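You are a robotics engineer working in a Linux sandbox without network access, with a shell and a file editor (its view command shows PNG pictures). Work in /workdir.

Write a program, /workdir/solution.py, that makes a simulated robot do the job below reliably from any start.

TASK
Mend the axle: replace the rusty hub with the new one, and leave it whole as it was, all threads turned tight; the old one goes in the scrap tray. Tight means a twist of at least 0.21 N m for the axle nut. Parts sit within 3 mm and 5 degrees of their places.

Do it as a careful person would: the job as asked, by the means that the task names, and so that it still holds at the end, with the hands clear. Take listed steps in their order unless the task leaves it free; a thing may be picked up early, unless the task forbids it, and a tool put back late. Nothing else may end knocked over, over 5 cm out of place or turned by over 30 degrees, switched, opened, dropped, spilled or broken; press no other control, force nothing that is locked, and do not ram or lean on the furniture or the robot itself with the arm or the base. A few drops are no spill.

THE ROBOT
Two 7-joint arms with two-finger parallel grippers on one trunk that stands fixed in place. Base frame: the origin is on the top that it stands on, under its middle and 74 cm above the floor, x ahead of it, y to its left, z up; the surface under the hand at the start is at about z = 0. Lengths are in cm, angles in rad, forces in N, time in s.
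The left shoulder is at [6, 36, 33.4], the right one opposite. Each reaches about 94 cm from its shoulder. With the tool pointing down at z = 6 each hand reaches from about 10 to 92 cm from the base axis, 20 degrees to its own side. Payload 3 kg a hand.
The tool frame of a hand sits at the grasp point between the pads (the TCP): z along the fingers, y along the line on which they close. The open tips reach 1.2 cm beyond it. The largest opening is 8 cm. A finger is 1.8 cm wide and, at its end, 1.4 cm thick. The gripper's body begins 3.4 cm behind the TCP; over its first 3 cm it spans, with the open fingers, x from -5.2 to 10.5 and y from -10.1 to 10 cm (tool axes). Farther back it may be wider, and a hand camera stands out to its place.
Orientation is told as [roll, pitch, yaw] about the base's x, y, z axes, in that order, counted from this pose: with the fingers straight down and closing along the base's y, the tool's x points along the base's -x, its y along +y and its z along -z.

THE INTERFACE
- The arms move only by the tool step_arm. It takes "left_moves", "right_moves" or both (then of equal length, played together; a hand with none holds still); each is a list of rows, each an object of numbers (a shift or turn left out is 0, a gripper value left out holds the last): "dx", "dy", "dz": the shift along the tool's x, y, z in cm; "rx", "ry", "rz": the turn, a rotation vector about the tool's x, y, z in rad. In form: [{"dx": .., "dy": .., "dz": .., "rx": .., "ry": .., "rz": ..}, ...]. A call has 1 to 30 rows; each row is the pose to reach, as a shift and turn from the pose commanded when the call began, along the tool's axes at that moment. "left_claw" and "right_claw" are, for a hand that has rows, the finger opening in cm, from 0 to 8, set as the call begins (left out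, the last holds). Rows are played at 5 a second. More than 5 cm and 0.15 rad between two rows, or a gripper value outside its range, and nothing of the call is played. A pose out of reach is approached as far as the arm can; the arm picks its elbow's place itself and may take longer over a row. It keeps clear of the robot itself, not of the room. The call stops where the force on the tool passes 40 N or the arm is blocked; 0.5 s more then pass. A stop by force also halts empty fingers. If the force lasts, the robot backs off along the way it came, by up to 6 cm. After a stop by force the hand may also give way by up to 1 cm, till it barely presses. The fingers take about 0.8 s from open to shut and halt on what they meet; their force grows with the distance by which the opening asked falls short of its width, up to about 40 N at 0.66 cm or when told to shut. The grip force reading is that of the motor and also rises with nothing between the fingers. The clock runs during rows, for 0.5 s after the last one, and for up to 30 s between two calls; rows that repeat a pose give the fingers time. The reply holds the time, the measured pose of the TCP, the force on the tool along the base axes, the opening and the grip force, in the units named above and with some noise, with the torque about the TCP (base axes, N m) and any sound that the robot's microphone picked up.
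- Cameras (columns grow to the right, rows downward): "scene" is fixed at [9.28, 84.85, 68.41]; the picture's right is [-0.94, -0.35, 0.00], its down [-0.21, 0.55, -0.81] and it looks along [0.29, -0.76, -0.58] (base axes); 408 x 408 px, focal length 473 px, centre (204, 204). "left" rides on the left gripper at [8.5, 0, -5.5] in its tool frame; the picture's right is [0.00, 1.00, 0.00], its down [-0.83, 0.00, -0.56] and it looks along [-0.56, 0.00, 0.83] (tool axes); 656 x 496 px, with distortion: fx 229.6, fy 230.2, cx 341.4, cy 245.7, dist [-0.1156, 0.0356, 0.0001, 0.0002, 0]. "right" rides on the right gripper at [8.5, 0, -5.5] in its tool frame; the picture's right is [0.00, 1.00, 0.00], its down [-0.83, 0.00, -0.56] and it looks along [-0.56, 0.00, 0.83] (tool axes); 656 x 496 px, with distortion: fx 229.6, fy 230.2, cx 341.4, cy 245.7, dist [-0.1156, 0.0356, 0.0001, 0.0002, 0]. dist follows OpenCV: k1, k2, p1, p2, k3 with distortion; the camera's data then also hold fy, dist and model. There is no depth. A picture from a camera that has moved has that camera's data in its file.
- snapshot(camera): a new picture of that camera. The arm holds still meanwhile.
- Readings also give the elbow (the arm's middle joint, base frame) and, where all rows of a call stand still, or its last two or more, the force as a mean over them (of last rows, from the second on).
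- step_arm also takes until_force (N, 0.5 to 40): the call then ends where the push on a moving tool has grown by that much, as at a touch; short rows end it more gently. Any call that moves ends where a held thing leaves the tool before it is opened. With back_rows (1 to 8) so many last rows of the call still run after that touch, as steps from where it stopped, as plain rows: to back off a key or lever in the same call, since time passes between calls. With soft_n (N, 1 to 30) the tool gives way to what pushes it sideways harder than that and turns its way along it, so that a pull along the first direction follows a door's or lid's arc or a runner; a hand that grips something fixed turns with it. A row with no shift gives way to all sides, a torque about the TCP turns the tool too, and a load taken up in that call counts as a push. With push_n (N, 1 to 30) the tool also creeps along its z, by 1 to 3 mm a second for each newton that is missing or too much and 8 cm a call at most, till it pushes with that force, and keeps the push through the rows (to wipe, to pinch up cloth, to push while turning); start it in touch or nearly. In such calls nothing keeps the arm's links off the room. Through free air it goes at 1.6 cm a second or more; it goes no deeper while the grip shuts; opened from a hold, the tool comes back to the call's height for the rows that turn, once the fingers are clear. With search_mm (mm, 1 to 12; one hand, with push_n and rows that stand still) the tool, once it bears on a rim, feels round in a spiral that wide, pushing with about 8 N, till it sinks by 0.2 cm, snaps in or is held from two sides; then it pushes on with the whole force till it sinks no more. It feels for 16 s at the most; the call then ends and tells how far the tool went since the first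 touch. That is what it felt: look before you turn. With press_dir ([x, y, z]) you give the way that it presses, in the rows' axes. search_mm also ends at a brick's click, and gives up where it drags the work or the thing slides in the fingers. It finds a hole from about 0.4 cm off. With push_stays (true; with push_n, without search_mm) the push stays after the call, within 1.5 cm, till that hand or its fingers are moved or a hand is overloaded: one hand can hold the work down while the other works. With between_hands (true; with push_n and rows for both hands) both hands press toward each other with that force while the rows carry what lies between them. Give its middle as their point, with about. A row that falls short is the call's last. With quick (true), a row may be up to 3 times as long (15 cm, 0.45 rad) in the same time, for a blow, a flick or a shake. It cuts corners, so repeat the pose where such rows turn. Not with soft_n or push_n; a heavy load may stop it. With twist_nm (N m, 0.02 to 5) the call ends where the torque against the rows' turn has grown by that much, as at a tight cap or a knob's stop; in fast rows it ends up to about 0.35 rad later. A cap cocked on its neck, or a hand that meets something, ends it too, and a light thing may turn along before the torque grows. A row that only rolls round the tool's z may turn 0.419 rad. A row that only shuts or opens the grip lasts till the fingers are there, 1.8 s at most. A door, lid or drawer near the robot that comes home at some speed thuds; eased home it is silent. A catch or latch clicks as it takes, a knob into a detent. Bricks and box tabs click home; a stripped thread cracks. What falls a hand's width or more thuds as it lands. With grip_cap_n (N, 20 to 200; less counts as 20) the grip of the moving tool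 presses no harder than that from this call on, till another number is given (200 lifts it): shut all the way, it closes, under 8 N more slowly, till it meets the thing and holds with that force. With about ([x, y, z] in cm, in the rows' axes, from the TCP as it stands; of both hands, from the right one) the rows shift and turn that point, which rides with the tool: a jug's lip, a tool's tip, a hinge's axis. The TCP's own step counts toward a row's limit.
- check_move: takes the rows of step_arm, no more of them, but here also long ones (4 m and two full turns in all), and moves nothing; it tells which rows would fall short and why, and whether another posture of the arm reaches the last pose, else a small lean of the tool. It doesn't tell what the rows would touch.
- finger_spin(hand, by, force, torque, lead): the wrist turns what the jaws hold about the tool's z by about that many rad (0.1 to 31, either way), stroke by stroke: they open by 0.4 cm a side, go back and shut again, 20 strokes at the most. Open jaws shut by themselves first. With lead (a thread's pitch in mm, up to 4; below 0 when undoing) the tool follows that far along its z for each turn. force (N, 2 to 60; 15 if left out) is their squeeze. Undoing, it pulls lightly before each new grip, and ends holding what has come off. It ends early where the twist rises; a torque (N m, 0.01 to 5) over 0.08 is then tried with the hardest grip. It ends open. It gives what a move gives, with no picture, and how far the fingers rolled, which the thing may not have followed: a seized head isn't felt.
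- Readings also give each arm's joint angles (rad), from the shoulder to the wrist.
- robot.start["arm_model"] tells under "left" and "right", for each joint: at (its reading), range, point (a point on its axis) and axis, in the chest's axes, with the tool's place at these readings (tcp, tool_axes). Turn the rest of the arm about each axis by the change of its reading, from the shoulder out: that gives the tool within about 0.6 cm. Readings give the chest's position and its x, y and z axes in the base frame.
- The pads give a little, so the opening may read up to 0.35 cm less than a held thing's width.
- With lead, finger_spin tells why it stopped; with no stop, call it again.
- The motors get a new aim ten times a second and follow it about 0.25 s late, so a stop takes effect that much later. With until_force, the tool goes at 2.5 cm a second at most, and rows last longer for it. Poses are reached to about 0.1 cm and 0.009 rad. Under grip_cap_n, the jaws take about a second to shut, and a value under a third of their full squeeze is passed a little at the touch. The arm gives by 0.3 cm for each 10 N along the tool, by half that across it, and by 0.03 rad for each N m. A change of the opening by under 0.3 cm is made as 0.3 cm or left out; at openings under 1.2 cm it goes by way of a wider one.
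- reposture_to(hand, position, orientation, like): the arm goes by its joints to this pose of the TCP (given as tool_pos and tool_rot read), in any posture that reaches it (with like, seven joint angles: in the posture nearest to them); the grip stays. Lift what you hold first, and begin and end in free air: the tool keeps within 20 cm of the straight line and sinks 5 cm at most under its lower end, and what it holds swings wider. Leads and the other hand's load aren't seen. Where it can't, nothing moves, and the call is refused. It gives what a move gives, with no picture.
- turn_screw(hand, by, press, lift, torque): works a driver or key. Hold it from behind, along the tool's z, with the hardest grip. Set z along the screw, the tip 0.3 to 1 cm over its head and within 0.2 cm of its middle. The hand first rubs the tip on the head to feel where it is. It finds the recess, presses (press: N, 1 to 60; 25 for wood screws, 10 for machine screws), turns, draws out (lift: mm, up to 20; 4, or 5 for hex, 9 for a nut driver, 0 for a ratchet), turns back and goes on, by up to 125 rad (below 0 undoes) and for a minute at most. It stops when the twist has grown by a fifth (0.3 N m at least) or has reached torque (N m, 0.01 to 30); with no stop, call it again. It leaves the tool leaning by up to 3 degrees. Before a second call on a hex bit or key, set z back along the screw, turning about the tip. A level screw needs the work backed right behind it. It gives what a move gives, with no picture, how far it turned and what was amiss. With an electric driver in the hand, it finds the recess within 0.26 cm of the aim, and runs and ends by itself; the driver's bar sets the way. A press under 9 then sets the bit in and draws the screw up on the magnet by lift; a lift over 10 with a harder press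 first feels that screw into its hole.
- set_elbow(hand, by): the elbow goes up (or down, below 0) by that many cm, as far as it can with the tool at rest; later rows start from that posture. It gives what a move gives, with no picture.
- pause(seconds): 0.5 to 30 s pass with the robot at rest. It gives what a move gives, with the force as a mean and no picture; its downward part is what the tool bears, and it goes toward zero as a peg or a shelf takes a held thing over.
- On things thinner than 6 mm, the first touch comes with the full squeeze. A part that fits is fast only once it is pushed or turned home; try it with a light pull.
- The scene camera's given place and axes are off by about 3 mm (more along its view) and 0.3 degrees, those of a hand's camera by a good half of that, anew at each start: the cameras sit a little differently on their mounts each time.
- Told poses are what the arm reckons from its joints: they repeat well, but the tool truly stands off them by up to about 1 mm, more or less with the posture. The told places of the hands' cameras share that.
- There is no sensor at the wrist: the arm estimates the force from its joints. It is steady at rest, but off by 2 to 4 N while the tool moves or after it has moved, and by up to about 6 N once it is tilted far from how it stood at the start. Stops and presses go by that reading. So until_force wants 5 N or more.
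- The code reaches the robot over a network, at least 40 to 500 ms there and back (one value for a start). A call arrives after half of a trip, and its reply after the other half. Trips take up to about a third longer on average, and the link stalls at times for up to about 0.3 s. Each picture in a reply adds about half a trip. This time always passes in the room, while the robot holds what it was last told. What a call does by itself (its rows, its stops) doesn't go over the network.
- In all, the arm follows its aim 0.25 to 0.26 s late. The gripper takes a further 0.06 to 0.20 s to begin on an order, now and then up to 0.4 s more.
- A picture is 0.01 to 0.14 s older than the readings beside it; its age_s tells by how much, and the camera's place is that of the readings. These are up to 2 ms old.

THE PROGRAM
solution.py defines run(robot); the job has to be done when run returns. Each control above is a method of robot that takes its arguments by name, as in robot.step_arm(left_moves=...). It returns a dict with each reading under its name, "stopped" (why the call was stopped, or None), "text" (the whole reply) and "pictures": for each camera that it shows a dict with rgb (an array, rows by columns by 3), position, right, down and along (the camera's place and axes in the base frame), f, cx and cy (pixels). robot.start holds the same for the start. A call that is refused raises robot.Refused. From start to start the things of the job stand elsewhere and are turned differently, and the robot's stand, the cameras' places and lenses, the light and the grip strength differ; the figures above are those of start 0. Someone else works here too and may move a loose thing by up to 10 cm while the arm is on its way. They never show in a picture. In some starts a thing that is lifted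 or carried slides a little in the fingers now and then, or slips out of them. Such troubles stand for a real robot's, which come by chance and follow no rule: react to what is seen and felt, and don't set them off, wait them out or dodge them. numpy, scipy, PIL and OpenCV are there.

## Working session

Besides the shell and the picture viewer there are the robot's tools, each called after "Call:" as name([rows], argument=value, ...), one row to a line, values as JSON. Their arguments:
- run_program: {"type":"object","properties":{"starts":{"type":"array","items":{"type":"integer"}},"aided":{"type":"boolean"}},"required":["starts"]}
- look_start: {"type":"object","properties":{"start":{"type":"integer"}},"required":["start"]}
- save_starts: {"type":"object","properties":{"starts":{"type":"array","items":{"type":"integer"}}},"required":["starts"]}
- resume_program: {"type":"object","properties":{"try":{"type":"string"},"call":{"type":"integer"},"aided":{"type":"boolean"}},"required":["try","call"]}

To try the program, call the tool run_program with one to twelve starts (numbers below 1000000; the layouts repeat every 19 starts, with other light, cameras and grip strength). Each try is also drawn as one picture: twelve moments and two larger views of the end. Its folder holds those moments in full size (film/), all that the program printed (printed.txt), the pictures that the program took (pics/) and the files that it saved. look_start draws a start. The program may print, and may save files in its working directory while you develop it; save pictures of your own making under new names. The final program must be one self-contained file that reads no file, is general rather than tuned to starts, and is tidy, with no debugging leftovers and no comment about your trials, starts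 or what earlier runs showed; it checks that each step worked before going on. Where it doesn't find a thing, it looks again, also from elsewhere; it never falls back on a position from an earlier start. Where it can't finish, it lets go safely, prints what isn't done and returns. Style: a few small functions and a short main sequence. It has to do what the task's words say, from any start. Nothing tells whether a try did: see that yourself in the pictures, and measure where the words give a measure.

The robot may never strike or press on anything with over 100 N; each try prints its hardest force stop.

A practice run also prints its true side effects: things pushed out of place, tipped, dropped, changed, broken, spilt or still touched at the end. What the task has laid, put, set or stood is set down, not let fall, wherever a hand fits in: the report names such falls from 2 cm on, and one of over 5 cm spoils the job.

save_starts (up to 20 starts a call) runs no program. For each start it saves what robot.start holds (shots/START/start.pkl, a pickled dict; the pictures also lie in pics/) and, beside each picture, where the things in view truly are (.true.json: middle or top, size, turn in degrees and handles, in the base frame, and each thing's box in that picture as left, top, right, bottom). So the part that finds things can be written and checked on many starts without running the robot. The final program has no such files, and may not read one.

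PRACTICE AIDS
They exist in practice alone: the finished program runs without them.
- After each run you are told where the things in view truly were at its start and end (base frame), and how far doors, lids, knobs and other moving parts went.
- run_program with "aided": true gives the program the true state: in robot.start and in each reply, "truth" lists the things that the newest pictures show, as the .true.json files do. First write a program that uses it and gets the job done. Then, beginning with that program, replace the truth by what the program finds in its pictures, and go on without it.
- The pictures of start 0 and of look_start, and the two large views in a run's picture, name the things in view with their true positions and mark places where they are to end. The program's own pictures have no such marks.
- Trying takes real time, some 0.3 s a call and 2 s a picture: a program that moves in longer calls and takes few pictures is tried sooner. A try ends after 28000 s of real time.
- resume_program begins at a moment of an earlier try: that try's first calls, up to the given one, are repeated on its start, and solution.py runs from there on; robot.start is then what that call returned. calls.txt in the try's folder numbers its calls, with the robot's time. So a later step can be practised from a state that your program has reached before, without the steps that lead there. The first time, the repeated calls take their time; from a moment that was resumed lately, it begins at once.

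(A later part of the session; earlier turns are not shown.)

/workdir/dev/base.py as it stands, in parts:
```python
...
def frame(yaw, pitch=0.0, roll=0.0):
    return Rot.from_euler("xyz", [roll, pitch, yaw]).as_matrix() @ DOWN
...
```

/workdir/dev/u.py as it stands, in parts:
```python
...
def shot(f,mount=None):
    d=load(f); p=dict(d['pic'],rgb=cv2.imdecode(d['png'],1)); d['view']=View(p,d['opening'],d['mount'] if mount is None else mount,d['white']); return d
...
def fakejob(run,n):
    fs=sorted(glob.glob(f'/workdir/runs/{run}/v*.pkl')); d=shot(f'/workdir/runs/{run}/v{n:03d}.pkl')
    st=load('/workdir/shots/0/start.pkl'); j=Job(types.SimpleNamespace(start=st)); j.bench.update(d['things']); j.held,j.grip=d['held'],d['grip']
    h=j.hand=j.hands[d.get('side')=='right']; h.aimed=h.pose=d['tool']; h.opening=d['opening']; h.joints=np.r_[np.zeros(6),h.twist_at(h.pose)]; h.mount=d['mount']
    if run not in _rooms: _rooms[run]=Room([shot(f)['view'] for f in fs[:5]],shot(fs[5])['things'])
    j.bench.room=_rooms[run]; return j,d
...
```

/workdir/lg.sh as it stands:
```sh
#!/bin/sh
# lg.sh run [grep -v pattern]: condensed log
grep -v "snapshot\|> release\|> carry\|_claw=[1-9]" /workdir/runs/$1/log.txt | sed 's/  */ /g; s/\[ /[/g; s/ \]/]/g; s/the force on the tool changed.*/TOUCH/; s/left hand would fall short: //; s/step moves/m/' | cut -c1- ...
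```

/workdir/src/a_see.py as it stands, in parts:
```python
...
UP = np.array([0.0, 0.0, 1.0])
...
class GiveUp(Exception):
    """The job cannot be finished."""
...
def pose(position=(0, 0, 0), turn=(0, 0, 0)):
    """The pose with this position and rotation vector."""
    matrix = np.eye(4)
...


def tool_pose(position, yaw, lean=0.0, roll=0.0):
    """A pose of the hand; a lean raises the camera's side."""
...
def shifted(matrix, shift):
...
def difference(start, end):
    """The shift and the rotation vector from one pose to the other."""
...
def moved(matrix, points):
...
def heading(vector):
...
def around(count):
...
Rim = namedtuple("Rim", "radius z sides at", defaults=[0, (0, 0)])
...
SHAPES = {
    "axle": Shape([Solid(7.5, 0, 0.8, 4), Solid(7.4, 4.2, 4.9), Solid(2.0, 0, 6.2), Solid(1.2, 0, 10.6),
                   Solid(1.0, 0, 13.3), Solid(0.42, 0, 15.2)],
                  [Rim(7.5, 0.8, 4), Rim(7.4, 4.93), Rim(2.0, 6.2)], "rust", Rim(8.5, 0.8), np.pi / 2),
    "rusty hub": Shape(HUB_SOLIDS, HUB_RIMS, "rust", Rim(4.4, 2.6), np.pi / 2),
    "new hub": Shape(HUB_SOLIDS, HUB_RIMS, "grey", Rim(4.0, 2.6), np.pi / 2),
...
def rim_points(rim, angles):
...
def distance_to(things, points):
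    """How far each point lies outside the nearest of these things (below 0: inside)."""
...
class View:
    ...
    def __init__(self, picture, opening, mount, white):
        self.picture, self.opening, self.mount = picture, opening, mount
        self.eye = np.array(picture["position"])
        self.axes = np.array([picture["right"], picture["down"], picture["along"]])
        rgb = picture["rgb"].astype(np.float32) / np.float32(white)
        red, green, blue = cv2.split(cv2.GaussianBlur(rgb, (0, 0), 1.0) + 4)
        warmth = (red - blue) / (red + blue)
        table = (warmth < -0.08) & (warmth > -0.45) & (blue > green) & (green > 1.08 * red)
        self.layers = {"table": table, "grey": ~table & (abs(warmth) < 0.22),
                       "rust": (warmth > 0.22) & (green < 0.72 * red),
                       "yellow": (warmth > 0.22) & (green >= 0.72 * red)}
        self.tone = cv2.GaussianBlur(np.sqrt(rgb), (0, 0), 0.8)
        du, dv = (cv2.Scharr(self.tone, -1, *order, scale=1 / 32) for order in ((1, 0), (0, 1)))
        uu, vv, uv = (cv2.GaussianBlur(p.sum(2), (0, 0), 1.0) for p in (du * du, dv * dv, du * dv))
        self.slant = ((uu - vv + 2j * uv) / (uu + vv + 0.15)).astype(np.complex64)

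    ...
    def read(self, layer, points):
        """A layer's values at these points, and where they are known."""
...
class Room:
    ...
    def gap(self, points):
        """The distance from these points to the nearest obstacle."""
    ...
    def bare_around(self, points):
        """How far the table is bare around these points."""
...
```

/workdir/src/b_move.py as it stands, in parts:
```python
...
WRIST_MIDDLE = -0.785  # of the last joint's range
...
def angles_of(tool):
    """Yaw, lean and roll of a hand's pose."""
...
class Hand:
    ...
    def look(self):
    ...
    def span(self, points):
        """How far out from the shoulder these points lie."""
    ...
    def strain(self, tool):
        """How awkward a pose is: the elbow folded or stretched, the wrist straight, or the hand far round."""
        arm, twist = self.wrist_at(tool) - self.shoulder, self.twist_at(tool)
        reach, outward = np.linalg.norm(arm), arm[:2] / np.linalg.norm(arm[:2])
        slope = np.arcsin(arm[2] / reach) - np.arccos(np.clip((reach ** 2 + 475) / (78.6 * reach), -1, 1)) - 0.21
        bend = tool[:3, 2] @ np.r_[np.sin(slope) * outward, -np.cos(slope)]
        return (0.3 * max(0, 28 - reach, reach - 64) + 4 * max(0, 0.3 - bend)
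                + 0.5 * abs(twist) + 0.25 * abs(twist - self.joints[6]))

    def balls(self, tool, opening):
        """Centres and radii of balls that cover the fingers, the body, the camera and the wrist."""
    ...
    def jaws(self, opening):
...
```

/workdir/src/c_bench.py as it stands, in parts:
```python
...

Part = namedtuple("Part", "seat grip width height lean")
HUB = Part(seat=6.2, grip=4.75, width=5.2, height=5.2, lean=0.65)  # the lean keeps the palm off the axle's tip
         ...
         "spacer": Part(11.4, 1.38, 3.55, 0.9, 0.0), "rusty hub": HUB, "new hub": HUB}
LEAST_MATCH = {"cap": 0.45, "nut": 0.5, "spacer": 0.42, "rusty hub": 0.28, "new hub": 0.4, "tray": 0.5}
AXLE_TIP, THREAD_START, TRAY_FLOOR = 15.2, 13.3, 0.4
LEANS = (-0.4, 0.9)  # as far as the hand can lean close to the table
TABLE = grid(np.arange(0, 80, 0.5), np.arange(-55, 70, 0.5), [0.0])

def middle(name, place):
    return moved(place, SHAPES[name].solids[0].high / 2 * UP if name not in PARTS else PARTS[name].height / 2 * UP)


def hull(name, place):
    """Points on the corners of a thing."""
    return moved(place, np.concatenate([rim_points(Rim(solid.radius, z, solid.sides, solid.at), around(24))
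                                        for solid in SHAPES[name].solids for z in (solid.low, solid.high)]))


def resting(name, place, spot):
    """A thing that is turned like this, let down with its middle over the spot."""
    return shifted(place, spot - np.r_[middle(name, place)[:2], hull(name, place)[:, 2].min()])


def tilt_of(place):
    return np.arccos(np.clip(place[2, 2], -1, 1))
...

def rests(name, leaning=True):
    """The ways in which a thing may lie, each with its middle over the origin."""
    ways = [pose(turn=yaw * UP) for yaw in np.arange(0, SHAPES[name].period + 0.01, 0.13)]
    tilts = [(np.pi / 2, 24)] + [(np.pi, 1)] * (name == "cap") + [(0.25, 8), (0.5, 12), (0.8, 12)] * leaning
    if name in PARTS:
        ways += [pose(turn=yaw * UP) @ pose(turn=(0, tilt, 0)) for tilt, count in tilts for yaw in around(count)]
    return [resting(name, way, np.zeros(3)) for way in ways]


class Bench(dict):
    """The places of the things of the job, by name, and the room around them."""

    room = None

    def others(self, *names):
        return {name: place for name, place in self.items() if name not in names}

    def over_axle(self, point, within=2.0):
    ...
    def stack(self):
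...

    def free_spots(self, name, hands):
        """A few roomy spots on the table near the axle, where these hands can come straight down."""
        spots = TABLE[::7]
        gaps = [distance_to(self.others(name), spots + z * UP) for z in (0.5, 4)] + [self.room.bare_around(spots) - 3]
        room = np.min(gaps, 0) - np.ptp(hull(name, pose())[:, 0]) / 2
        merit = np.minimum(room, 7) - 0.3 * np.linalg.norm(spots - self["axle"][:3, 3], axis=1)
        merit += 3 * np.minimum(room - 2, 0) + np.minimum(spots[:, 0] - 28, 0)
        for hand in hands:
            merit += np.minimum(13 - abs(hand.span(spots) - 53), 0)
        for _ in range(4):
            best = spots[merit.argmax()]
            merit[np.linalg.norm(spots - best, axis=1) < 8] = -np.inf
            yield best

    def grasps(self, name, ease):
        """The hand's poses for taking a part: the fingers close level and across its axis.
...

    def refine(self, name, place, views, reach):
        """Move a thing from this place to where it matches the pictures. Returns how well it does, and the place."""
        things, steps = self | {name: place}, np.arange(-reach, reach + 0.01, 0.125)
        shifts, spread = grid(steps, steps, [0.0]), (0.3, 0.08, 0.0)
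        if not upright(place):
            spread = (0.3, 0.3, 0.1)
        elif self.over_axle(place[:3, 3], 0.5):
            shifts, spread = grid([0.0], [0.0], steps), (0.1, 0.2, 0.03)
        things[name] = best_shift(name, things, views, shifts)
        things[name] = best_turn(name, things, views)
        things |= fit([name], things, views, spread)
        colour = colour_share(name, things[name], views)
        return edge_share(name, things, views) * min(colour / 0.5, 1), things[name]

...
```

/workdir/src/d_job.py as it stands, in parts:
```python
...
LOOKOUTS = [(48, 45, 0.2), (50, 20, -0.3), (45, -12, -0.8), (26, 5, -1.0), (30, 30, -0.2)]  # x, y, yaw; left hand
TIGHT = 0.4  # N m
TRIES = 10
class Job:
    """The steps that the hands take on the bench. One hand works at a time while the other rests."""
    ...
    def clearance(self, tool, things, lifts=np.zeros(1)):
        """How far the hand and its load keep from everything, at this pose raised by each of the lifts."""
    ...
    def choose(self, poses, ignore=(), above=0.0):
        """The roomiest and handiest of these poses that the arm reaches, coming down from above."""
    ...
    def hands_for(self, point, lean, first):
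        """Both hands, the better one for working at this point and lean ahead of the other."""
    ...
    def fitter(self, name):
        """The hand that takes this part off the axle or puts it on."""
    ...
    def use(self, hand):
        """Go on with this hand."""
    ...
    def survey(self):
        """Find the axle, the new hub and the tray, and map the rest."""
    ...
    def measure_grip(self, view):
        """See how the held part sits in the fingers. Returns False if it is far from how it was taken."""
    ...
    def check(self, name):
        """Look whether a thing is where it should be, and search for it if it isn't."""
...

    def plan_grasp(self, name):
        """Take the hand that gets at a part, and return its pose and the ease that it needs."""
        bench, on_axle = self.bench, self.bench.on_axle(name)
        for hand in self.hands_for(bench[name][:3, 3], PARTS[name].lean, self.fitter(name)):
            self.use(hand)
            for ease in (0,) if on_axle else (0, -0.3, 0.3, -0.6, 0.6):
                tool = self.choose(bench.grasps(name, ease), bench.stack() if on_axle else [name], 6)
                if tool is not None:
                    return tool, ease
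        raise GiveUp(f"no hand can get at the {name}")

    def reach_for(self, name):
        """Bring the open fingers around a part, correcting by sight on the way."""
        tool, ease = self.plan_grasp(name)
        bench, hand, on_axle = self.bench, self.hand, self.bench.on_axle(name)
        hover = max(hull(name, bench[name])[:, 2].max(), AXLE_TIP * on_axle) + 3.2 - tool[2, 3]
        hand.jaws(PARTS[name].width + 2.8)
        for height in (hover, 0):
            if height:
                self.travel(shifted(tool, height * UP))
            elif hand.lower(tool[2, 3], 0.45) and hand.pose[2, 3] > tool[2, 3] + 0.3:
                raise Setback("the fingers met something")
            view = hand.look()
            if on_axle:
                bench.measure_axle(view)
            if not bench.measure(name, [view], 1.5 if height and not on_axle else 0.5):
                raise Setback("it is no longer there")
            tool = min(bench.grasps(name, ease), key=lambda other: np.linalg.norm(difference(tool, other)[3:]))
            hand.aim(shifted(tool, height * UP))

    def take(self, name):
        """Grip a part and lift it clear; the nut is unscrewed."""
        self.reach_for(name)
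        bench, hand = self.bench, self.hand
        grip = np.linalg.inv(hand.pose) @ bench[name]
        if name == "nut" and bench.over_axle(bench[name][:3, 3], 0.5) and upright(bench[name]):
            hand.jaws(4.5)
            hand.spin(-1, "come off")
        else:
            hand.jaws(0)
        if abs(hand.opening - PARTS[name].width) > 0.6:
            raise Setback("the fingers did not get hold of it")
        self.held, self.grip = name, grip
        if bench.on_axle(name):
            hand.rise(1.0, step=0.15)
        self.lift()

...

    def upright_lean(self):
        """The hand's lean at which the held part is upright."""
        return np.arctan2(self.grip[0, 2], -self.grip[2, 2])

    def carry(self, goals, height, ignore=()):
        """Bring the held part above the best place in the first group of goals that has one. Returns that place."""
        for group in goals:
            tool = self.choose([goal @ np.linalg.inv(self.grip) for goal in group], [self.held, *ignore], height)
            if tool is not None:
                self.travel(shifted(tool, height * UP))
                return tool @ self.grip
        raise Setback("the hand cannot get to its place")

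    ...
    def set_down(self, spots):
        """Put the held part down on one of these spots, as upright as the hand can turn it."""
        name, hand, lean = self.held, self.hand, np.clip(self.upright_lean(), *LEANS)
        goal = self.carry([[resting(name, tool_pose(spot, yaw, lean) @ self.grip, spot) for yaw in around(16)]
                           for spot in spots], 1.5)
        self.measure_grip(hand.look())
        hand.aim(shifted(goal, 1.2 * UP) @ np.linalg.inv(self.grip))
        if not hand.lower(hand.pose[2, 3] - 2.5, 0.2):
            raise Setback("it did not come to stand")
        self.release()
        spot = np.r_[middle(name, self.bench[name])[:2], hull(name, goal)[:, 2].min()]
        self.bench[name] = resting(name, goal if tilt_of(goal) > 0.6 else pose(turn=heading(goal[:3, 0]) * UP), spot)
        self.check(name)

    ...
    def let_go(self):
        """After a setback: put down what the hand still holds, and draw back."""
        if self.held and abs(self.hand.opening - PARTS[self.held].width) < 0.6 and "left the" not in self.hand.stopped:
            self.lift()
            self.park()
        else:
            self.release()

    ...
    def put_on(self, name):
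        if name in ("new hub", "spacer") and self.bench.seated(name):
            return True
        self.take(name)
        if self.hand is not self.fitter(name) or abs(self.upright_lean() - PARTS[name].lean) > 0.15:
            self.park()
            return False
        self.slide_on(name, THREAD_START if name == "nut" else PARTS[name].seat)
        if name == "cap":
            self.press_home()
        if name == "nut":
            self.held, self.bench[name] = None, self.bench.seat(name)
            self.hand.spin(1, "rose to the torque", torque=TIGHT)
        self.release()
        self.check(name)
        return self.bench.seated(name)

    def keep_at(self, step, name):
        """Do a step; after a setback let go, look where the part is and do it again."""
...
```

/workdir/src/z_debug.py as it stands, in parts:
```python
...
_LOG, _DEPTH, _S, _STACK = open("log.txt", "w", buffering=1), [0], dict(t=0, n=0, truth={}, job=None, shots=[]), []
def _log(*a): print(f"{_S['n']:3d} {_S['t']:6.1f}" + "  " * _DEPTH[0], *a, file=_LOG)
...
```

View /workdir/v/m.png

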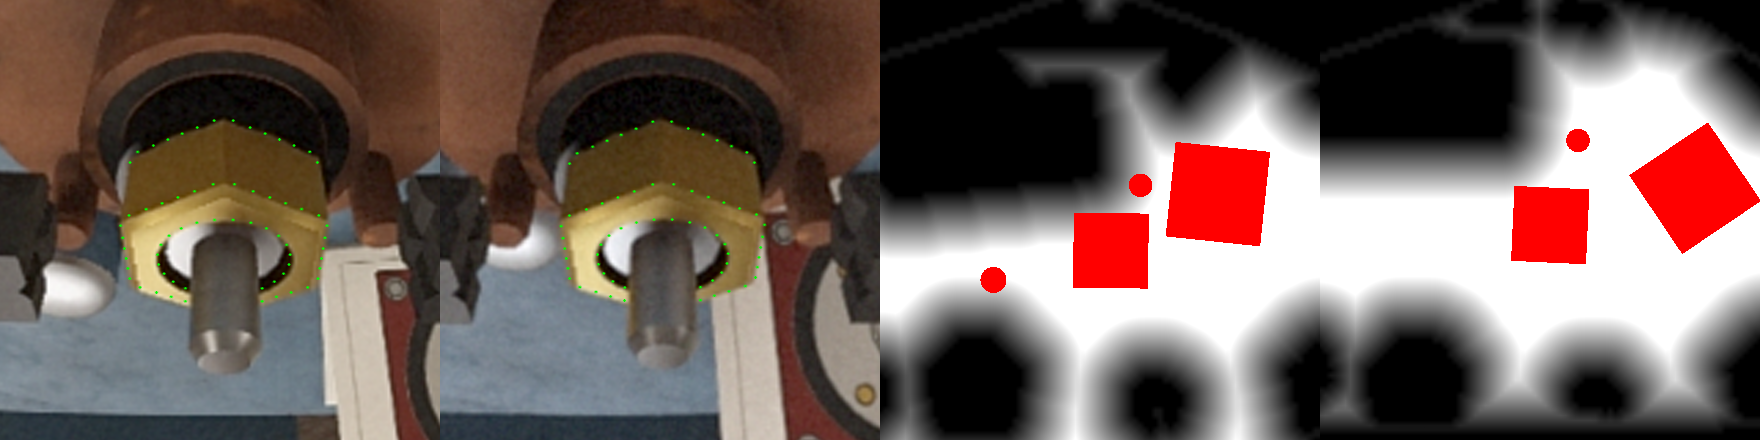

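```bash
cd /workdir; cat > dev/t12.py <<'E'
exec(open('/workdir/dev/u.py').read())
H={}
for f in sorted(glob.glob('runs/02[0-5]*/v*.pkl'))[::5]:
    d=shot(f); v=d['view']; rgb=v.picture['rgb'].astype(np.float32)/np.float32(d['white']); r,g,b=cv2.split(cv2.GaussianBlur(rgb,(0,0),1.)+4)
    hue=(g-b)/np.maximum(r-b,1); warm=(r-b)/(r+b); th=d['things']
    for n in ('nut','tray','rusty hub'):
        if n in th and d['held']!=n and not(n=='nut' and ('cap' not in th or th['cap'][2,3]>8)):
            p=moved(th[n],rim_points(SHAPES[n].skin,around(8))); h,s=v.read(hue,p); w,_=v.read(warm,p); q,_=v.read(g/r,p)
            H.setdefault(n,[]).extend(np.c_[h,q][s&(w>.22)])
for n,h in H.items(): print(n,len(h),np.percentile(h,[2,10,25,50,75,90,98],axis=0).T)
j,d=fakejob('025_start40',164); b=j.bench; print(b['nut'][:3,2])
for h in j.hands:
  j.hand=h
  for ease in (0,-.3,.3,-.6,.6):
    for t in b.grasps('nut',ease):
        pts,rad=h.balls(t,8); g1=distance_to(b.others('nut'),pts)-rad; g2=b.room.gap(pts)-1-rad
        print(h.side,ease,angles_of(t),round(t[2,3],2),j.clearance(t,b.others('nut')),g1.min().round(1),g2.min().round(1),(pts[:,2]-rad).min().round(2),round(h.strain(t),1))
E
python3 dev/t12.py; grep "check: NO" runs/025_start40/log.txt | tail
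```

```text
tray 366 [[0.29 0.63 0.73 0.75 0.78 0.8  0.83]
 [0.62 0.7  0.82 0.85 0.87 0.89 0.92]]
rusty hub 467 [[0.28 0.3  0.31 0.32 0.33 0.34 0.7 ]
 [0.56 0.58 0.6  0.64 0.67 0.69 0.82]]
nut 246 [[0.56 0.6  0.64 0.7  0.76 0.83 0.9 ]
 [0.65 0.7  0.76 0.82 0.87 0.92 0.96]]Traceback (most recent call last):
  File "/workdir/dev/t12.py", line 11, in <module>
    j,d=fakejob('025_start40',164); b=j.bench; print(b['nut'][:3,2])
        ~~~~~~~^^^^^^^^^^^^^^^^^^^
  File "<string>", line 9, in fakejob
  File "<string>", line 6, in shot
  File "<string>", line 4, in load
FileNotFoundError: [Errno 2] No such file or directory: '/workdir/runs/025_start40/v164.pkl'
```

```bash
cd /workdir; ls runs/025_start40/v1[5-7]*; sed -i "s/fakejob('025_start40',164)/fakejob('025_start40',163)/; s/^for f in sorted(glob.glob('runs\/02\[0-5\]\*\/v\*.pkl'))\[::5\]/for f in []/" dev/t12.py; python3 dev/t12.py; grep "check: NO" runs/025_start40/log.txt | tail
```

```text
runs/025_start40/v152.pkl
runs/025_start40/v155.pkl
runs/025_start40/v158.pkl
runs/025_start40/v163.pkl
runs/025_start40/v165.pkl
runs/025_start40/v168.pkl
runs/025_start40/v170.pkl
runs/025_start40/v172.pkl
[0.99 0.12 0.01]
left 0 [0.12 0.9  0.  ] 1.81 [-2.43] -2.4 13.4 0.64 0.9
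left 0 [-3.02 -0.4   0.  ] 1.81 [-2.63] -2.6 18.9 0.64 1.4
left -0.3 [0.12 0.6  0.  ] 1.85 [-3.4] -3.4 18.1 0.71 0.9
left -0.3 [-3.02 -0.4   0.  ] 1.81 [-2.63] -2.6 18.9 0.64 1.4
left 0.3 [0.12 0.9  0.  ] 1.81 [-2.43] -2.4 13.4 0.64 0.9
left 0.3 [-3.02 -0.1   0.  ] 1.72 [-2.61] -2.6 18.0 0.52 1.5
left -0.6 [0.12 0.3  0.  ] 1.77 [-2.41] -2.4 17.8 0.58 0.9
left -0.6 [-3.02 -0.4   0.  ] 1.81 [-2.63] -2.6 18.9 0.64 1.4
left 0.6 [0.12 0.9  0.  ] 1.81 [-2.43] -2.4 13.4 0.64 0.9
left 0.6 [-3.02  0.2   0.  ] 1.72 [-1.26] -1.3 13.3 0.53 2.3
right 0 [0.12 0.9  0.  ] 1.81 [-2.43] -2.4 13.4 0.64 0.6
right 0 [-3.02 -0.4   0.  ] 1.81 [-2.63] -2.6 18.9 0.64 1.8
right -0.3 [0.12 0.6  0.  ] 1.85 [-3.4] -3.4 18.1 0.71 0.6
right -0.3 [-3.02 -0.4   0.  ] 1.81 [-2.63] -2.6 18.9 0.64 1.8
right 0.3 [0.12 0.9  0.  ] 1.81 [-2.43] -2.4 13.4 0.64 0.6
right 0.3 [-3.02 -0.1   0.  ] 1.72 [-2.61] -2.6 19.7 0.52 2.0
right -0.6 [0.12 0.3  0.  ] 1.77 [-2.41] -2.4 17.8 0.58 0.6
right -0.6 [-3.02 -0.4   0.  ] 1.81 [-2.63] -2.6 18.9 0.64 1.8
right 0.6 [0.12 0.9  0.  ] 1.81 [-2.43] -2.4 13.4 0.64 0.6
right 0.6 [-3.02  0.2   0.  ] 1.72 [-1.26] -1.3 16.3 0.53 3.3
```

```bash
cd /workdir; cat > dev/ed.py <<'E'
def sub(f,a,b):
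    s=open(f).read(); assert s.count(a)==1,(f,a,s.count(a)); open(f,'w').write(s.replace(a,b))
def between_(f,a,b,new):
    s=open(f).read(); i=s.index(a); k=s.index(b,i); open(f,'w').write(s[:i]+new+s[k:])
B='/workdir/src/b_move.py'; C='/workdir/src/c_bench.py'; D='/workdir/src/d_job.py'; A='/workdir/src/a_see.py'; Z='/workdir/src/z_debug.py'
E
python3 - <<'E'
exec(open('/workdir/dev/ed.py').read())
sub(A,'''        self.layers = {"table": table, "grey": ~table & (abs(warmth) < 0.22),
                       "rust": (warmth > 0.22) & (green < 0.72 * red),
                       "yellow": (warmth > 0.22) & (green >= 0.72 * red)}
''','''        self.layers = {"table": table, "grey": ~table & (abs(warmth) < 0.22),
                       "rust": (warmth > 0.22) & (2 * green < red + blue),
                       "yellow": (warmth > 0.22) & (2 * green >= red + blue)}
''')
sub(B,"+ 0.5 * abs(twist) + 0.25 * abs(twist - self.joints[6]))","+ 0.5 * abs(twist) + 3 * max(0, abs(twist - WRIST_MIDDLE) - 2.2) + 0.2 * abs(twist - self.joints[6]))")
between_(C,'Part = namedtuple','LEAST_MATCH','''Part = namedtuple("Part", "seat grip height lean either_way")
HUB = Part(seat=6.2, grip=4.75, height=5.2, lean=0.65, either_way=False)  # the lean keeps the palm off the axle
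PARTS = {"cap": Part(11.5, 2.7, 4.4, 0.0, False), "nut": Part(12.3, 1.4, 1.4, 0.0, True),
         "spacer": Part(11.4, 1.38, 0.9, 0.0, True), "rusty hub": HUB._replace(either_way=True), "new hub": HUB}
''')
between_(C,'def middle(','def resting(','''def middle(name, place):
    return moved(place, max(solid.high for solid in SHAPES[name].solids) / 2 * UP)


def hull(name, place, count=None):
    """Points on the corners of a thing, or of its first so many solids."""
    return moved(place, np.concatenate([rim_points(Rim(solid.radius, z, solid.sides, solid.at), around(24))
                                        for solid in SHAPES[name].solids[:count] for z in (solid.low, solid.high)]))


def width(name, grip):
    """How wide a part is between the fingers, when it lies like this in the hand's frame."""
    return np.ptp(hull(name, grip, 1)[:, 1])


''')
sub(C,'''[(np.pi, 1)] * (name == "cap") + [(0.25, 8), (0.5, 12), (0.8, 12)] * leaning
    if name in PARTS:
''','''[(0.25, 8), (0.5, 12), (0.8, 12)] * leaning
    if name in ("cap", "rusty hub", "new hub"):
        ways += [way @ pose(turn=(0, np.pi, 0)) for way in ways]
    if name in PARTS:
''')
between_(C,'    def free_spots(','    def refine(','''    def free_spots(self, name, hands):
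        """A few spots on the table near the axle, with room for the fingers and for the palm of these hands."""
        spots, radius = TABLE[::7], np.ptp(hull(name, pose())[:, 0]) / 2
        low = np.minimum(distance_to(self.others(name), spots + 2 * UP), self.room.bare_around(spots) - 2) - radius
        high = np.minimum(distance_to(self.others(name), spots + 9 * UP), self.room.gap(spots + 9 * UP))
        merit = 3 * np.minimum(low, 2.5) + np.minimum(low, 6) + 0.7 * np.minimum(high, 12)
        merit += np.minimum(spots[:, 0] - 26, 0) - 0.3 * np.linalg.norm(spots - self["axle"][:3, 3], axis=1)
        for hand in hands:
            merit += np.minimum(14 - abs(hand.span(spots) - 53), 0)
        for _ in range(4):
            best = spots[merit.argmax()]
            merit[np.linalg.norm(spots - best, axis=1) < 8] = -np.inf
            yield best

''')
sub(C,'class Bench(dict):','''def grasps(name, place, ease=0.0, by_ends=False):
    """The hand's poses for taking a part. The fingers close level, across its axis or else on its ends.

    A toppled part is taken at a lean that leaves room for turning it upright; ease changes the lean.
    """
    part, tilt, yaw = PARTS[name], tilt_of(place), heading(place[:3, 2])
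    if np.sin(tilt) < 0.12:
        lean = part.lean if tilt < 1 else 0 if part.lean else LEANS[1]
        ways = [(heading(place[:3, 1]) + turn, lean) for turn in np.arange(0, 6.28, SHAPES[name].period or np.pi / 8)]
    elif by_ends:
        ways = [(yaw + side * np.pi / 2, 0) for side in (1, -1) if np.sin(tilt) > 0.97]
    else:
        ways = [(yaw + turn, part.lean + np.cos(turn) * ahead) for turn in (0, np.pi)
                for ahead in [tilt] + [tilt - np.pi] * int(part.either_way and tilt > 1.3)]
    point = moved(place, np.interp(tilt, (0.7, 0.8, 2.3, 2.4), part.height / 2 + np.r_[1, 0, 0, -1] * (part.grip - part.height / 2)) * UP)
    tools = []
    for yaw, lean in ways:
        lean = np.clip(np.clip(lean, *LEANS) + ease, *LEANS)
        lowest = hull(name, place)[:, 2].min() + 1.2 * np.cos(lean) + 0.9 * abs(np.sin(lean)) + 0.18
        tools.append(tool_pose(np.r_[point[:2], max(point[2], lowest)], yaw, lean))
    return tools


class Bench(dict):''')
sub(C,'''    point = moved(place, np.interp(tilt, (0.7, 0.8, 2.3, 2.4), part.height / 2 + np.r_[1, 0, 0, -1] * (part.grip - part.height / 2)) * UP)
    tools = []
''','''    along = part.grip if tilt < 0.7 else part.height - part.grip if tilt > 2.4 else part.height / 2
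    point, tools = moved(place, along * UP), []
''')
between_(D,'    def plan_grasp(','        for height in (hover, 0):','''    def plan_grasp(self, name):
        """Take the hand that gets at a part. Returns its pose and the manner of the grasp."""
        bench, on_axle = self.bench, self.bench.on_axle(name)
        for hand in self.hands_for(bench[name][:3, 3], PARTS[name].lean, self.fitter(name)):
            self.use(hand)
            for manner in MANNERS:
                tool = self.choose(grasps(name, bench[name], *manner), bench.stack() if on_axle else [name], 6)
                if tool is not None:
                    return tool, manner
        raise GiveUp(f"no hand can get at the {name}")

    def reach_for(self, name):
        """Bring the open fingers around a part, correcting by sight on the way."""
        tool, manner = self.plan_grasp(name)
        bench, hand, on_axle = self.bench, self.hand, self.bench.on_axle(name)
        hover = max(hull(name, bench[name])[:, 2].max(), AXLE_TIP * on_axle) + 3.2 - tool[2, 3]
        hand.jaws(width(name, np.linalg.inv(tool) @ bench[name]) + 2.8)
''')
sub(D,"min(bench.grasps(name, ease), key=lambda other: np.linalg.norm(difference(tool, other)[3:]))","min(grasps(name, bench[name], *manner), default=tool,\n                       key=lambda other: np.linalg.norm(difference(tool, other)[3:]))")
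sub(D,"TIGHT = 0.4","MANNERS = [(0, False), (-0.3, False), (0.3, False), (0, True), (0.4, True), (-0.6, False), (0.6, False)]\nTIGHT = 0.4")
sub(D,"abs(hand.opening - PARTS[name].width) > 0.6","abs(hand.opening - width(name, grip)) > 0.7")
between_(D,'    def upright_lean(','    def carry(','''    def tilt_at(self, lean):
        """The held part's tilt at this lean of the hand."""
        tilt = tilt_of(tool_pose((0, 0, 0), 0, lean) @ self.grip)
        return min(tilt, np.pi - tilt) if PARTS[self.held].either_way else tilt

''')
between_(D,'        name, hand, lean = self.held','        self.measure_grip(hand.look())','''        name, hand = self.held, self.hand
        lean = min(np.linspace(*LEANS, 131), key=lambda lean: self.tilt_at(lean) + 0.1 * abs(lean))
        goals = [[resting(name, tool_pose(spot, yaw, lean) @ self.grip, spot) for yaw in around(16)] for spot in spots]
        if self.tilt_at(lean) > 0.6:
            goals = [[goal for goal in group if self.can_grasp(name, settled(name, goal))] for group in goals] + goals
        goal = self.carry(goals, 1.5)
''')
between_(D,'        spot = np.r_[middle(name, self.bench[name])[:2]','        self.check(name)','''        self.bench[name] = settled(name, shifted(goal, (self.bench[name] - goal)[:3, 3] * [1, 1, 0]))
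''')
sub(D,'    def carry(','''    def can_grasp(self, name, place):
        return any(self.clearance(tool, self.bench.others(name))[0] > 0.3 for tool in grasps(name, place))

    def carry(''')
sub(C,'def rests(','''def settled(name, place):
    """How a part comes to rest when it is let go on a level top."""
    tilt = np.round(tilt_of(place) / (np.pi / 2)) * np.pi / 2
    axis = np.cross(UP, place[:3, 2])
    level = pose(turn=(tilt - tilt_of(place)) * axis / max(np.linalg.norm(axis), 1e-9)) @ place
    if tilt > 2 and name in ("nut", "spacer"):
        level = level @ pose(turn=(np.pi, 0, 0))
    return resting(name, level, np.r_[middle(name, place)[:2], hull(name, place)[:, 2].min()])


def rests(''')
sub(D,"abs(self.hand.opening - PARTS[self.held].width) < 0.6","abs(self.hand.opening - width(self.held, self.grip)) < 0.7")
sub(D,"abs(self.upright_lean() - PARTS[name].lean) > 0.15","self.tilt_at(PARTS[name].lean) > 0.15")
E
grep -n "width\b" src/*.py | grep -v "width(" ; cat > src/x_flip.py <<'E'


# ======== practice: turn the nut and the spacer over, then mount them
def _run(robot):
    job = Job(robot); b = job.bench; job.survey()
    for n in ('cap', 'nut', 'spacer'): job.keep_at(job.take_off, n)
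    for n in ('nut', 'spacer'):
        PARTS[n] = PARTS[n]._replace(either_way=False)
        b[n] = resting(n, b[n] @ pose(turn=(np.pi, 0, 0)), b[n][:3, 3] * [1, 1, 0])
        job.keep_at(job.take_off, n); job.hand.look(); _log('TRUE', _S['truth'][n])
    for n in ('spacer', 'nut', 'cap'): job.keep_at(job.put_on, n)
E
./mk.sh src/z_debug.py src/x_flip.py
```

```text
src/z_debug.py:5:np.set_printoptions(precision=2, suppress=True, linewidth=220)
1158 solution.py
```

Call:
run_program(starts=[57,43], aided=true)

```text
start 57: the program ran to its end; ended at 734 s after 213 calls; force stops 0; side effects: none; picture: runs/026_start57/film.png
truly, at the start (base frame, cm): new hub middle [38.3, 37.5, 2.6], turned 101.0 degrees; dust cap middle [35.0, 14.0, 13.7], turned -90.0 degrees; rusty hub middle [35.0, 14.0, 8.8], turned -90.0 degrees; scrap tray top [26.4, -10.0, 0.4], turned -105.0 degrees; wheel hub leaflet middle [62.7, 27.0, 13.3], turned -88.0 degrees; rust loosener can middle [68.0, -29.0, 11.0], turned -110.0 degrees
truly, at the end (base frame, cm): new hub middle [38.3, 37.5, 2.6], turned 101.0 degrees; dust cap middle [35.0, 14.0, 13.7], turned -79.0 degrees; rusty hub middle [35.0, 14.0, 8.8], turned -90.0 degrees; scrap tray top [26.4, -10.0, 0.4], turned -105.0 degrees; scrap tray middle [26.4, -10.0, 1.8], turned -105.0 degrees; wheel hub leaflet middle [62.7, 27.0, 13.3], turned -88.0 degrees
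cap: it does not click home

start 43: the program crashed; ended at 592 s after 284 calls; force stops 0; side effects: none; picture: runs/026_start43/film.png
truly, at the start (base frame, cm): new hub middle [44.6, 18.3, 2.6], turned -105.0 degrees; dust cap middle [27.6, 6.4, 13.7], turned -135.0 degrees; rusty hub middle [27.6, 6.4, 8.8], turned -135.0 degrees; scrap tray top [24.2, -17.2, 0.4], turned -100.0 degrees; wheel hub leaflet middle [63.6, 4.7, 13.3], turned -133.0 degrees
truly, at the end (base frame, cm): new hub middle [44.6, 18.3, 2.6], turned -105.0 degrees; thrust spacer middle [43.4, 7.5, 0.5], turned -122.0 degrees; axle nut middle [45.8, 35.3, 1.5], turned 170.0 degrees; dust cap middle [42.4, -19.0, 2.2], turned -169.0 degrees; rusty hub middle [27.6, 6.4, 8.8], turned -135.0 degrees; scrap tray top [24.6, -16.9, 0.4], turned -98.0 degrees; scrap tray middle [24.6, -16.9, 1.8], turned -98.0 degrees; rust loosener can middle [20.5, -47.4, 11.0], turned -155.0 degrees; brake cleaner can middle [14.9, -54.4, 9.8], turned -123.0 degrees
nut: it is no longer there
nut: the arm did not get there
nut: it is no longer there
nut: it is no longer there
nut: the fingers did not get hold of it
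nut: it is no longer there
nut: it is no longer there
nut: it is no longer there
nut: it is no longer there
Traceback (most recent call last):
  File "solution.py", line 1146, in run
    try: _run(_Robot(robot))
         ~~~~^^^^^^^^^^^^^^^
  File "solution.py", line 1157, in _run
    job.keep_at(job.take_off, n); job.hand.look(); _log('TRUE', _S['truth'][n])
    ~~~~~~~~~~~^^^^^^^^^^^^^^^^^
  File "solution.py", line 1063, in keep_at
    raise GiveUp("it did not work in several tries")
<run_path>.GiveUp: it did not work in several tries
```

```bash
cd /workdir; ./lg.sh 026_start57 175 | sed -n '/< take_off spacer/,$p' | grep -v " m=[0-9]* \[[^]]*\] \[[^]]*\] F \[[^]]*\] op [0-9.]* $\|axle \[\|> check\|> take_off\|> put_on" | tail -62
```

```text
135 437.2 measure spacer True m=0.75 at [44.43 -16.88 0.42] yaw -67 tilt 6 ERR [-0.17 0.02 -0.08] true tilt 0 yaw -171.0
136 440.4 m=8 force=8 [44.54 -16.91 1.32] [-0. -0. -1.18] F [2. 1. 1.] op 6.36 
137 440.4 measure spacer True m=0.66 at [44.4 -16.85 0.42] yaw -67 tilt 6 ERR [-0.2 0.05 -0.08] true tilt 0 yaw -171.0
139 443.8 m=1 _claw=0 [44.4 -16.9 1.31] [0. -0. -1.18] F [3. 1. 0.] op 3.43 
140 445.1 > slide_on spacer 
142 451.3 m=24 [34.89 13.96 18.99] [0.02 -0.1 -0.59] F [3. -0. -1.] op 3.43 q [0.8 -0.3 -0.2 2.9 -0.2 0.5 0.2] 
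144 452.6 grip spacer True e=0.65 change [0.01 0.01 0.05 -0.01 -0.03 0.] at [34.97 13.95 17.01] yaw -34 tilt 2 ERR [-0.13 0.05 -0.09] true tilt 6 yaw -138.0
146 457.6 m=18 force=8 [34.94 13.98 14.84] [0.01 -0.07 -0.59] F [2. 1. -1.] op 3.43 q [0.8 -0.2 -0.2 2.9 -0.1 0.4 0.2] TOUCH
147 461.3 m=2 ush_n=9 ch_mm=4 [34.87 14.01 12.7] [-0. -0.06 -0.59] F [1. 1. 0.] op 3.43 it sank and bears again, or is held from two sides; the comm
150 464.3 measure spacer True m=0.70 at [34.98 14. 11.81] yaw -34 tilt 1 ERR [-0.02 0. -0.09] true tilt 0 yaw -139.0
150 464.3 < put_on spacer True at [34.98 14. 11.81] yaw -34 tilt 1 ERR [-0.02 0. -0.09] true tilt 0 yaw -139.0 cpu 15
150 464.3 > take nut at [45.43 27.06 0.7] yaw 102 tilt 0 ERR [-0.07 -0.04 -0.] true tilt 0 yaw 43.0
153 470.4 m=14 [45.49 27.08 4.6] [-0. -0. 0.21] F [1. 2. -0.] op 5.83 q [0.4 0.3 -0.2 2.7 0.2 0.2 0.3] 
154 470.4 measure nut True m=0.91 at [45.39 27.08 0.69] yaw 102 tilt 0 ERR [-0.11 -0.02 -0.01] true tilt 0 yaw 43.0
156 474.8 m=8 force=8 [45.41 27.09 1.46] [-0. -0. 0.22] F [2. 0. 1.] op 5.83 
157 474.8 measure nut True m=0.90 at [45.4 27.08 0.69] yaw 103 tilt 0 ERR [-0.1 -0.02 -0.01] true tilt 0 yaw 43.0
158 477.0 m=1 _claw=0 [45.4 27.08 1.45] [-0. -0. 0.22] F [2. 0. 1.] op 2.93 
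159 478.3 > slide_on nut 
161 484.2 m=23 [34.93 14.03 17.9] [-0. -0. -0.6] F [2. -1. 0.] op 2.93 q [0.8 -0.3 -0.2 2.8 -0.1 0.6 0.1] 
162 484.2 grip nut True e=0.89 change [0.05 0.03 -0. 0. 0. -0.01] at [34.89 14.08 17.13] yaw 56 tilt 0 ERR [-0.11 0.08 0.03] true tilt 0 yaw -4.0
164 489.4 m=12 force=8 [34.89 13.99 14.67] [0. -0. -0.6] F [3. -0. 1.] op 2.93 TOUCH
165 559.7 fing by=25 orque=0.4 [34.97 14. 14.31] [-0. -0. 1.66] F [1. 0. -1.] op 4.56 q [1.5 -0.2 -1. 2.8 -0.4 0.5 -3.7] fingers rolled: 19.722
166 625.9 fing by=25 orque=0.4 [34.98 14.04 13.95] [0.01 -0.01 1.65] F [1. -0. -1.] op 4.54 q [1.6 -0.3 -1.1 2.8 -0.5 0.5 -3.6] fingers rolled: 15.708
167 652.1 fing by=25 orque=0.4 [34.94 13.96 13.84] [-0.01 -0. -2.93] F [1. 1. -2.] op 4.56 q [1.2 -0.2 -0.6 2.8 -0.2 0.5 -2.1] the twist at the wrist rose to the torque asked 
170 655.2 measure nut True m=0.75 at [34.99 14.04 13.06] yaw -18 tilt 1 ERR [-0.01 0.04 0.06] true tilt 0 yaw -18.0
170 655.2 < put_on nut True at [34.99 14.04 13.06] yaw -18 tilt 1 ERR [-0.01 0.04 0.06] true tilt 0 yaw -18.0 cpu 15
170 655.2 > take cap at [49.03 -2.5 2.04] yaw -34 tilt 0 ERR [-0.07 -0.1 -0.16] true tilt 0 yaw -124.0
173 662.1 m=18 [49.03 -2.49 7.35] [0. 0. -1.38] F [2. 1. -1.] op 7.46 q [1.2 0.6 -0.5 2.1 0.4 0.6 -0.9] 
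174 662.1 measure cap True m=0.75 at [49.04 -2.49 2.01] yaw -34 tilt 0 ERR [-0.06 -0.09 -0.19] true tilt 0 yaw -124.0
175 666.1 m=12 force=8 [49.03 -2.48 2.57] [0. 0. -1.38] F [2. -0. 0.] op 7.46 
176 666.1 measure cap True m=0.75 at [49.01 -2.47 2.07] yaw -34 tilt 0 ERR [-0.09 -0.07 -0.13] true tilt 0 yaw -124.0
177 668.8 m=1 _claw=0 [49.02 -2.48 2.56] [0. 0. -1.38] F [2. -0. 0.] op 4.54 
178 670.1 > slide_on cap 
180 675.5 m=20 [34.96 14.02 19.15] [0.01 -0. -0.59] F [2. -0. 0.] op 4.54 q [1.3 -0.4 -0.7 2.8 -0.4 0.7 0.4] 
181 675.5 grip cap True e=0.78 change [0.02 0.06 0.03 0. 0. 0.] at [34.97 14.07 18.63] yaw 11 tilt 0 ERR [-0.03 0.07 -0.07] true tilt 0 yaw -79.0
183 681.9 m=18 force=8 [34.95 13.98 14.09] [0.01 -0. -0.59] F [1. -0. -2.] op 4.54 q [1.4 -0.2 -0.8 2.8 -0.3 0.5 0.3] TOUCH
183 681.9 > press_home cap 
184 684.4 m=8 ush_n=20 [34.96 13.98 14.09] [0.01 -0. -0.59] F [-6. 7. 20.] op 4.54 
185 686.9 m=8 ush_n=30 [34.96 13.97 14.09] [0.01 -0. -0.59] F [-10. 9. 29.] op 4.54 
185 686.9 SETBACK it does not click home
185 686.9 > let_go cap 
186 688.6 m=4 [34.99 14.06 18.2] [0.01 -0. -0.59] F [3. 0. -2.] op 4.54 heard: pop
186 688.6 > set_down cap 
188 694.0 m=20 [48.86 -2.59 4.12] [-0. 0. -1.37] F [2. 1. -1.] op 4.54 q [1.2 0.6 -0.4 2.1 0.5 0.5 -1.] 
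189 694.0 grip cap True e=0.84 change [0.02 -0.06 0. -0. 0.01 0.] at [48.83 -2.56 3.59] yaw -33 tilt 1 ERR [-0.17 -0.06 -0.21] true tilt 0 yaw -123.0
191 698.9 m=14 force=8 [49.02 -2.6 2.6] [-0.01 -0.01 -1.37] F [2. 1. 1.] op 4.54 q [1.2 0.7 -0.4 2.1 0.6 0.5 -1.] TOUCH
194 701.8 measure cap True m=0.74 at [49.02 -2.65 2.02] yaw -34 tilt 0 ERR [-0.08 -0.05 -0.18] true tilt 0 yaw -123.0
195 701.8 measure cap True m=0.72 at [49.02 -2.65 1.99] yaw -34 tilt 0 ERR [-0.08 -0.05 -0.21] true tilt 0 yaw -123.0
195 701.8 > take cap at [49.02 -2.65 1.99] yaw -34 tilt 0 ERR [-0.08 -0.05 -0.21] true tilt 0 yaw -123.0
199 706.2 measure cap True m=0.71 at [48.99 -2.65 1.99] yaw -34 tilt 0 ERR [-0.11 -0.05 -0.21] true tilt 0 yaw -123.0
200 710.2 m=12 force=8 [49.05 -2.68 2.51] [-0. 0. -1.38] F [2. -0. -0.] op 7.44 
201 710.2 measure cap True m=0.76 at [48.98 -2.59 2.04] yaw -34 tilt 0 ERR [-0.12 0.01 -0.16] true tilt 0 yaw -123.0
203 714.1 m=1 _claw=0 [48.94 -2.61 2.6] [0. -0. -1.38] F [2. 0. -1.] op 4.54 
204 715.4 > slide_on cap 
206 720.8 m=20 [34.95 14.12 19.23] [0. 0. -0.6] F [1. -1. -0.] op 4.54 q [1.3 -0.4 -0.8 2.8 -0.4 0.7 0.4] 
207 720.8 grip cap True e=0.80 change [-0.01 -0.04 -0.06 0.01 0.01 -0.] at [34.97 14.11 18.71] yaw 11 tilt 1 ERR [-0.03 0.01 -0.09] true tilt 1 yaw -79.0
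209 727.0 m=17 force=8 [34.99 13.97 14.23] [0.01 -0.01 -0.6] F [1. 1. -0.] op 4.54 q [1.4 -0.2 -0.8 2.8 -0.4 0.5 0.3] TOUCH
209 727.0 > press_home cap 
210 729.5 m=8 ush_n=20 [34.96 13.99 14.13] [0.01 -0.01 -0.6] F [-5. 6. 18.] op 4.54 heard: snap
213 732.9 measure cap True m=0.69 at [34.99 14.03 13.5] yaw 11 tilt 0 ERR [-0.01 0.03 -0.2] true tilt 0 yaw -79.0
213 732.9 < put_on cap True at [34.99 14.03 13.5] yaw 11 tilt 0 ERR [-0.01 0.03 -0.2] true tilt 0 yaw -79.0 cpu 17
213 732.9 END cpu 17.10629736
```

```bash
cd /workdir; ./lg.sh 026_start43 175 | sed -n '/< take_off spacer/,$p' | grep -v " m=[0-9]* \[[^]]*\] \[[^]]*\] F \[[^]]*\] op [0-9.]* $\|axle \[\|> check\|> take_off\|> put_on" | head -64
```

```text
 87 327.3 < take_off spacer True at [43.5 7.47 0.41] yaw -33 tilt 0 ERR [0.1 -0.03 -0.09] true tilt 0 yaw -122.0 cpu 11
 87 327.3 > take nut at [45.1 35.01 0.65] yaw -19 tilt 180 ERR [0. 0.01 -0.05] true tilt 0 yaw -79.0
 90 334.2 m=22 [45.11 35.03 4.59] [0. 0.89 0.19] F [-3. -1. -3.] op 5.82 q [-0.3 0.6 0.2 2.1 0. 1.4 0.2] 
 91 334.2 measure nut True m=0.56 at [45.1 35.02 0.96] yaw -19 tilt 179 ERR [-0. 0.02 0.26] true tilt 0 yaw -79.0
 92 336.8 m=7 force=8 [45.12 35.04 1.99] [0. 0.89 0.19] F [-3. -2. -1.] op 5.82 
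 93 336.8 measure nut True m=0.57 at [45.11 35.01 0.9] yaw -19 tilt 179 ERR [0.01 0.01 0.2] true tilt 0 yaw -79.0
 95 340.1 m=1 _claw=0 [45.13 35.04 1.86] [0. 0.9 0.19] F [-2. -2. -1.] op 2.94 
 96 341.2 > set_down nut 
 98 346.5 m=21 [45.22 35.88 3.53] [-0. -0.4 -1.76] F [-1. -2. -1.] op 2.94 q [-1.3 0.7 0.9 2.6 -0.5 0.4 -1.6] 
 99 348.9 set_ by=20 [45.25 35.86 3.5] [-0. -0.4 -1.76] F [-1. -1. -4.] op 2.94 q [-0.4 0.3 0.3 2.6 0.7 0.4 -2.5] 
100 348.9 grip nut True e=0.34 change [-0.08 0.06 0.12 -0. 0. 0.] at [45.08 34.84 3.15] yaw -166 tilt 105 ERR [0.08 0.04 0.05] true tilt 74 yaw 169.0
102 352.6 m=14 force=8 [45.13 36.09 2.23] [-0. -0.4 -1.76] F [-0. -0. -2.] op 2.94 q [-0.4 0.4 0.3 2.6 0.7 0.4 -2.5] TOUCH
105 355.1 measure nut False m=0.45 at [44.96 35.07 1.61] yaw 170 tilt 90 ERR [-0.84 -0.23 0.11] true tilt 90 yaw 170.0
105 355.1 > find nut 
107 360.0 m=18 [47.63 35.74 26.03] [-0.01 0.6 -0.01] F [-3. -1. -1.] op 4.54 q [-0.2 0.1 0.2 2.1 -0. 1.5 0.] 
108 360.0 refine nut 0.31 [33.34 -15.86 1.72] tilt 90->92
108 360.0 refine nut 0.57 [23.88 2.15 10.28] tilt 90->93
108 360.0 refine nut 0.69 [26.37 6.95 13.74] tilt 90->95
108 360.0 refine nut 0.10 [33.97 -11.94 1.73] tilt 90->92
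108 360.0 refine nut 0.61 [16.63 -10.51 1.8] tilt 90->90
108 360.0 > look_closely nut 
110 366.0 m=14 [27.82 4.83 22.64] [0. 0.6 -0.96] F [-3. -1. -2.] op 4.54 q [0.3 0. 0.7 2.3 -0. 1.4 0.] 
111 366.0 refine nut 0.51 [27.68 6.85 15.65] tilt 46->46
111 366.0 refine nut 0.52 [27.68 6.77 15.9] tilt 46->50
111 366.0 refine nut 0.43 [27.53 6.89 15.63] tilt 29->30
111 366.0 refine nut 0.40 [27.37 6.72 15.37] tilt 0->0
111 366.0 refine nut 0.40 [27.37 6.73 15.38] tilt 0->0
111 366.0 refine nut 0.39 [27.61 6.47 15.32] tilt 0->2
111 366.0 < look_closely nut False (true [45.8, 35.3, 1.5] tilt 90) cpu 15
111 366.0 > look_closely nut 
114 371.3 set_ by=20 [17.22 -12.97 10.87] [-0. 0.6 -1.35] F [-4. -1. -1.] op 4.54 q [0.7 0.7 0.7 1.9 -0.4 1.4 0.3] 
115 371.3 refine nut 0.19 [15.53 -11.65 1.36] tilt 46->53
115 371.3 refine nut 0.23 [15.37 -11.01 1.23] tilt 46->44
115 371.3 refine nut 0.22 [15.53 -11.47 1.25] tilt 46->46
115 371.3 refine nut 0.38 [16.48 -12.13 1.97] tilt 90->90
115 371.3 refine nut 0.53 [16.27 -12.13 1.71] tilt 90->90
115 371.3 refine nut 0.38 [15.71 -9.01 1.68] tilt 90->84
115 371.3 < look_closely nut True at [16.27 -12.13 1.71] yaw 72 tilt 90 ERR [-29.53 -47.43 0.21] true tilt 90 yaw 170.0 cpu 16
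115 371.3 < find nut None at [16.27 -12.13 1.71] yaw 72 tilt 90 ERR [-29.53 -47.43 0.21] true tilt 90 yaw 170.0 cpu 16
115 371.3 < take_off nut False at [16.27 -12.13 1.71] yaw 72 tilt 90 ERR [-29.53 -47.43 0.21] true tilt 90 yaw 170.0 cpu 16
115 371.3 > take nut at [16.27 -12.13 1.71] yaw 72 tilt 90 ERR [-29.53 -47.43 0.21] true tilt 90 yaw 170.0
119 377.7 set_ by=20 [16.26 -12.1 6.53] [0. -0. -1.89] F [1. -1. 0.] op 4.14 q [0.9 0.4 0.4 2.4 -0.4 0.4 -0.2] 
120 377.7 measure nut False m=0.07 at [16.27 -12.13 1.71] yaw 72 tilt 90 ERR [-29.53 -47.43 0.21] true tilt 90 yaw 170.0
120 377.7 SETBACK it is no longer there
120 377.7 > let_go 
123 380.6 measure nut False m=0.13 at [16.27 -12.13 1.71] yaw 72 tilt 90 ERR [-29.53 -47.43 0.21] true tilt 90 yaw 170.0
123 380.6 > find nut 
124 380.6 check: NO row 2, 3 (row 2: the arm would meet the other arm; short by 3.3 cm and 0.14 rad; no clear posture reac
125 380.6 check: NO row 1, 2 (row 1: the arm would meet the other arm; short by 7.4 cm and 0.244 rad; no clear posture rea
127 384.8 m=14 [17.99 -13.96 22.81] [0. 0.49 -1.11] F [-2. 0. -3.] op 5.73 q [0.9 0.3 0.5 1.9 -0. 1.4 0.3] left hand out of reach, approached as far as the arm can: ro
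127 384.8 SETBACK the arm did not get there
127 384.8 > let_go 
129 387.2 m=2 [17.98 -13.97 22.8] [0. 0.49 -1.11] F [-2. 0. -3.] op 7.35 left hand out of reach, approached as far as the arm can: ro
129 387.2 > find nut 
130 387.2 check: NO row 1, 2 (row 1: the arm would meet the other arm; short by 4.1 cm and 0.244 rad; no clear posture rea
131 387.2 check: NO row 1, 2 (row 1: the arm would meet the other arm; short by 4.1 cm and 0.209 rad; another posture of t
132 387.2 check: NO row 1, 2 (row 1: the arm would meet the other arm; short by 4.1 cm and 0.628 rad; no clear posture rea
135 390.0 refine nut 0.12 [15.26 -19.24 1.73] tilt 90->91
135 390.0 refine nut 0.76 [15.86 -13.03 1.77] tilt 90->89
135 390.0 refine nut 0.12 [16.93 -9.79 1.74] tilt 90->90
135 390.0 refine nut 0.13 [14.59 -22.38 1.72] tilt 90->89
135 390.0 refine nut 0.17 [28.38 -7.6 1.54] tilt 90->87
135 390.0 > look_closely nut 
138 394.7 refine nut 0.16 [17.05 -10.6 1.83] tilt 46->42
```

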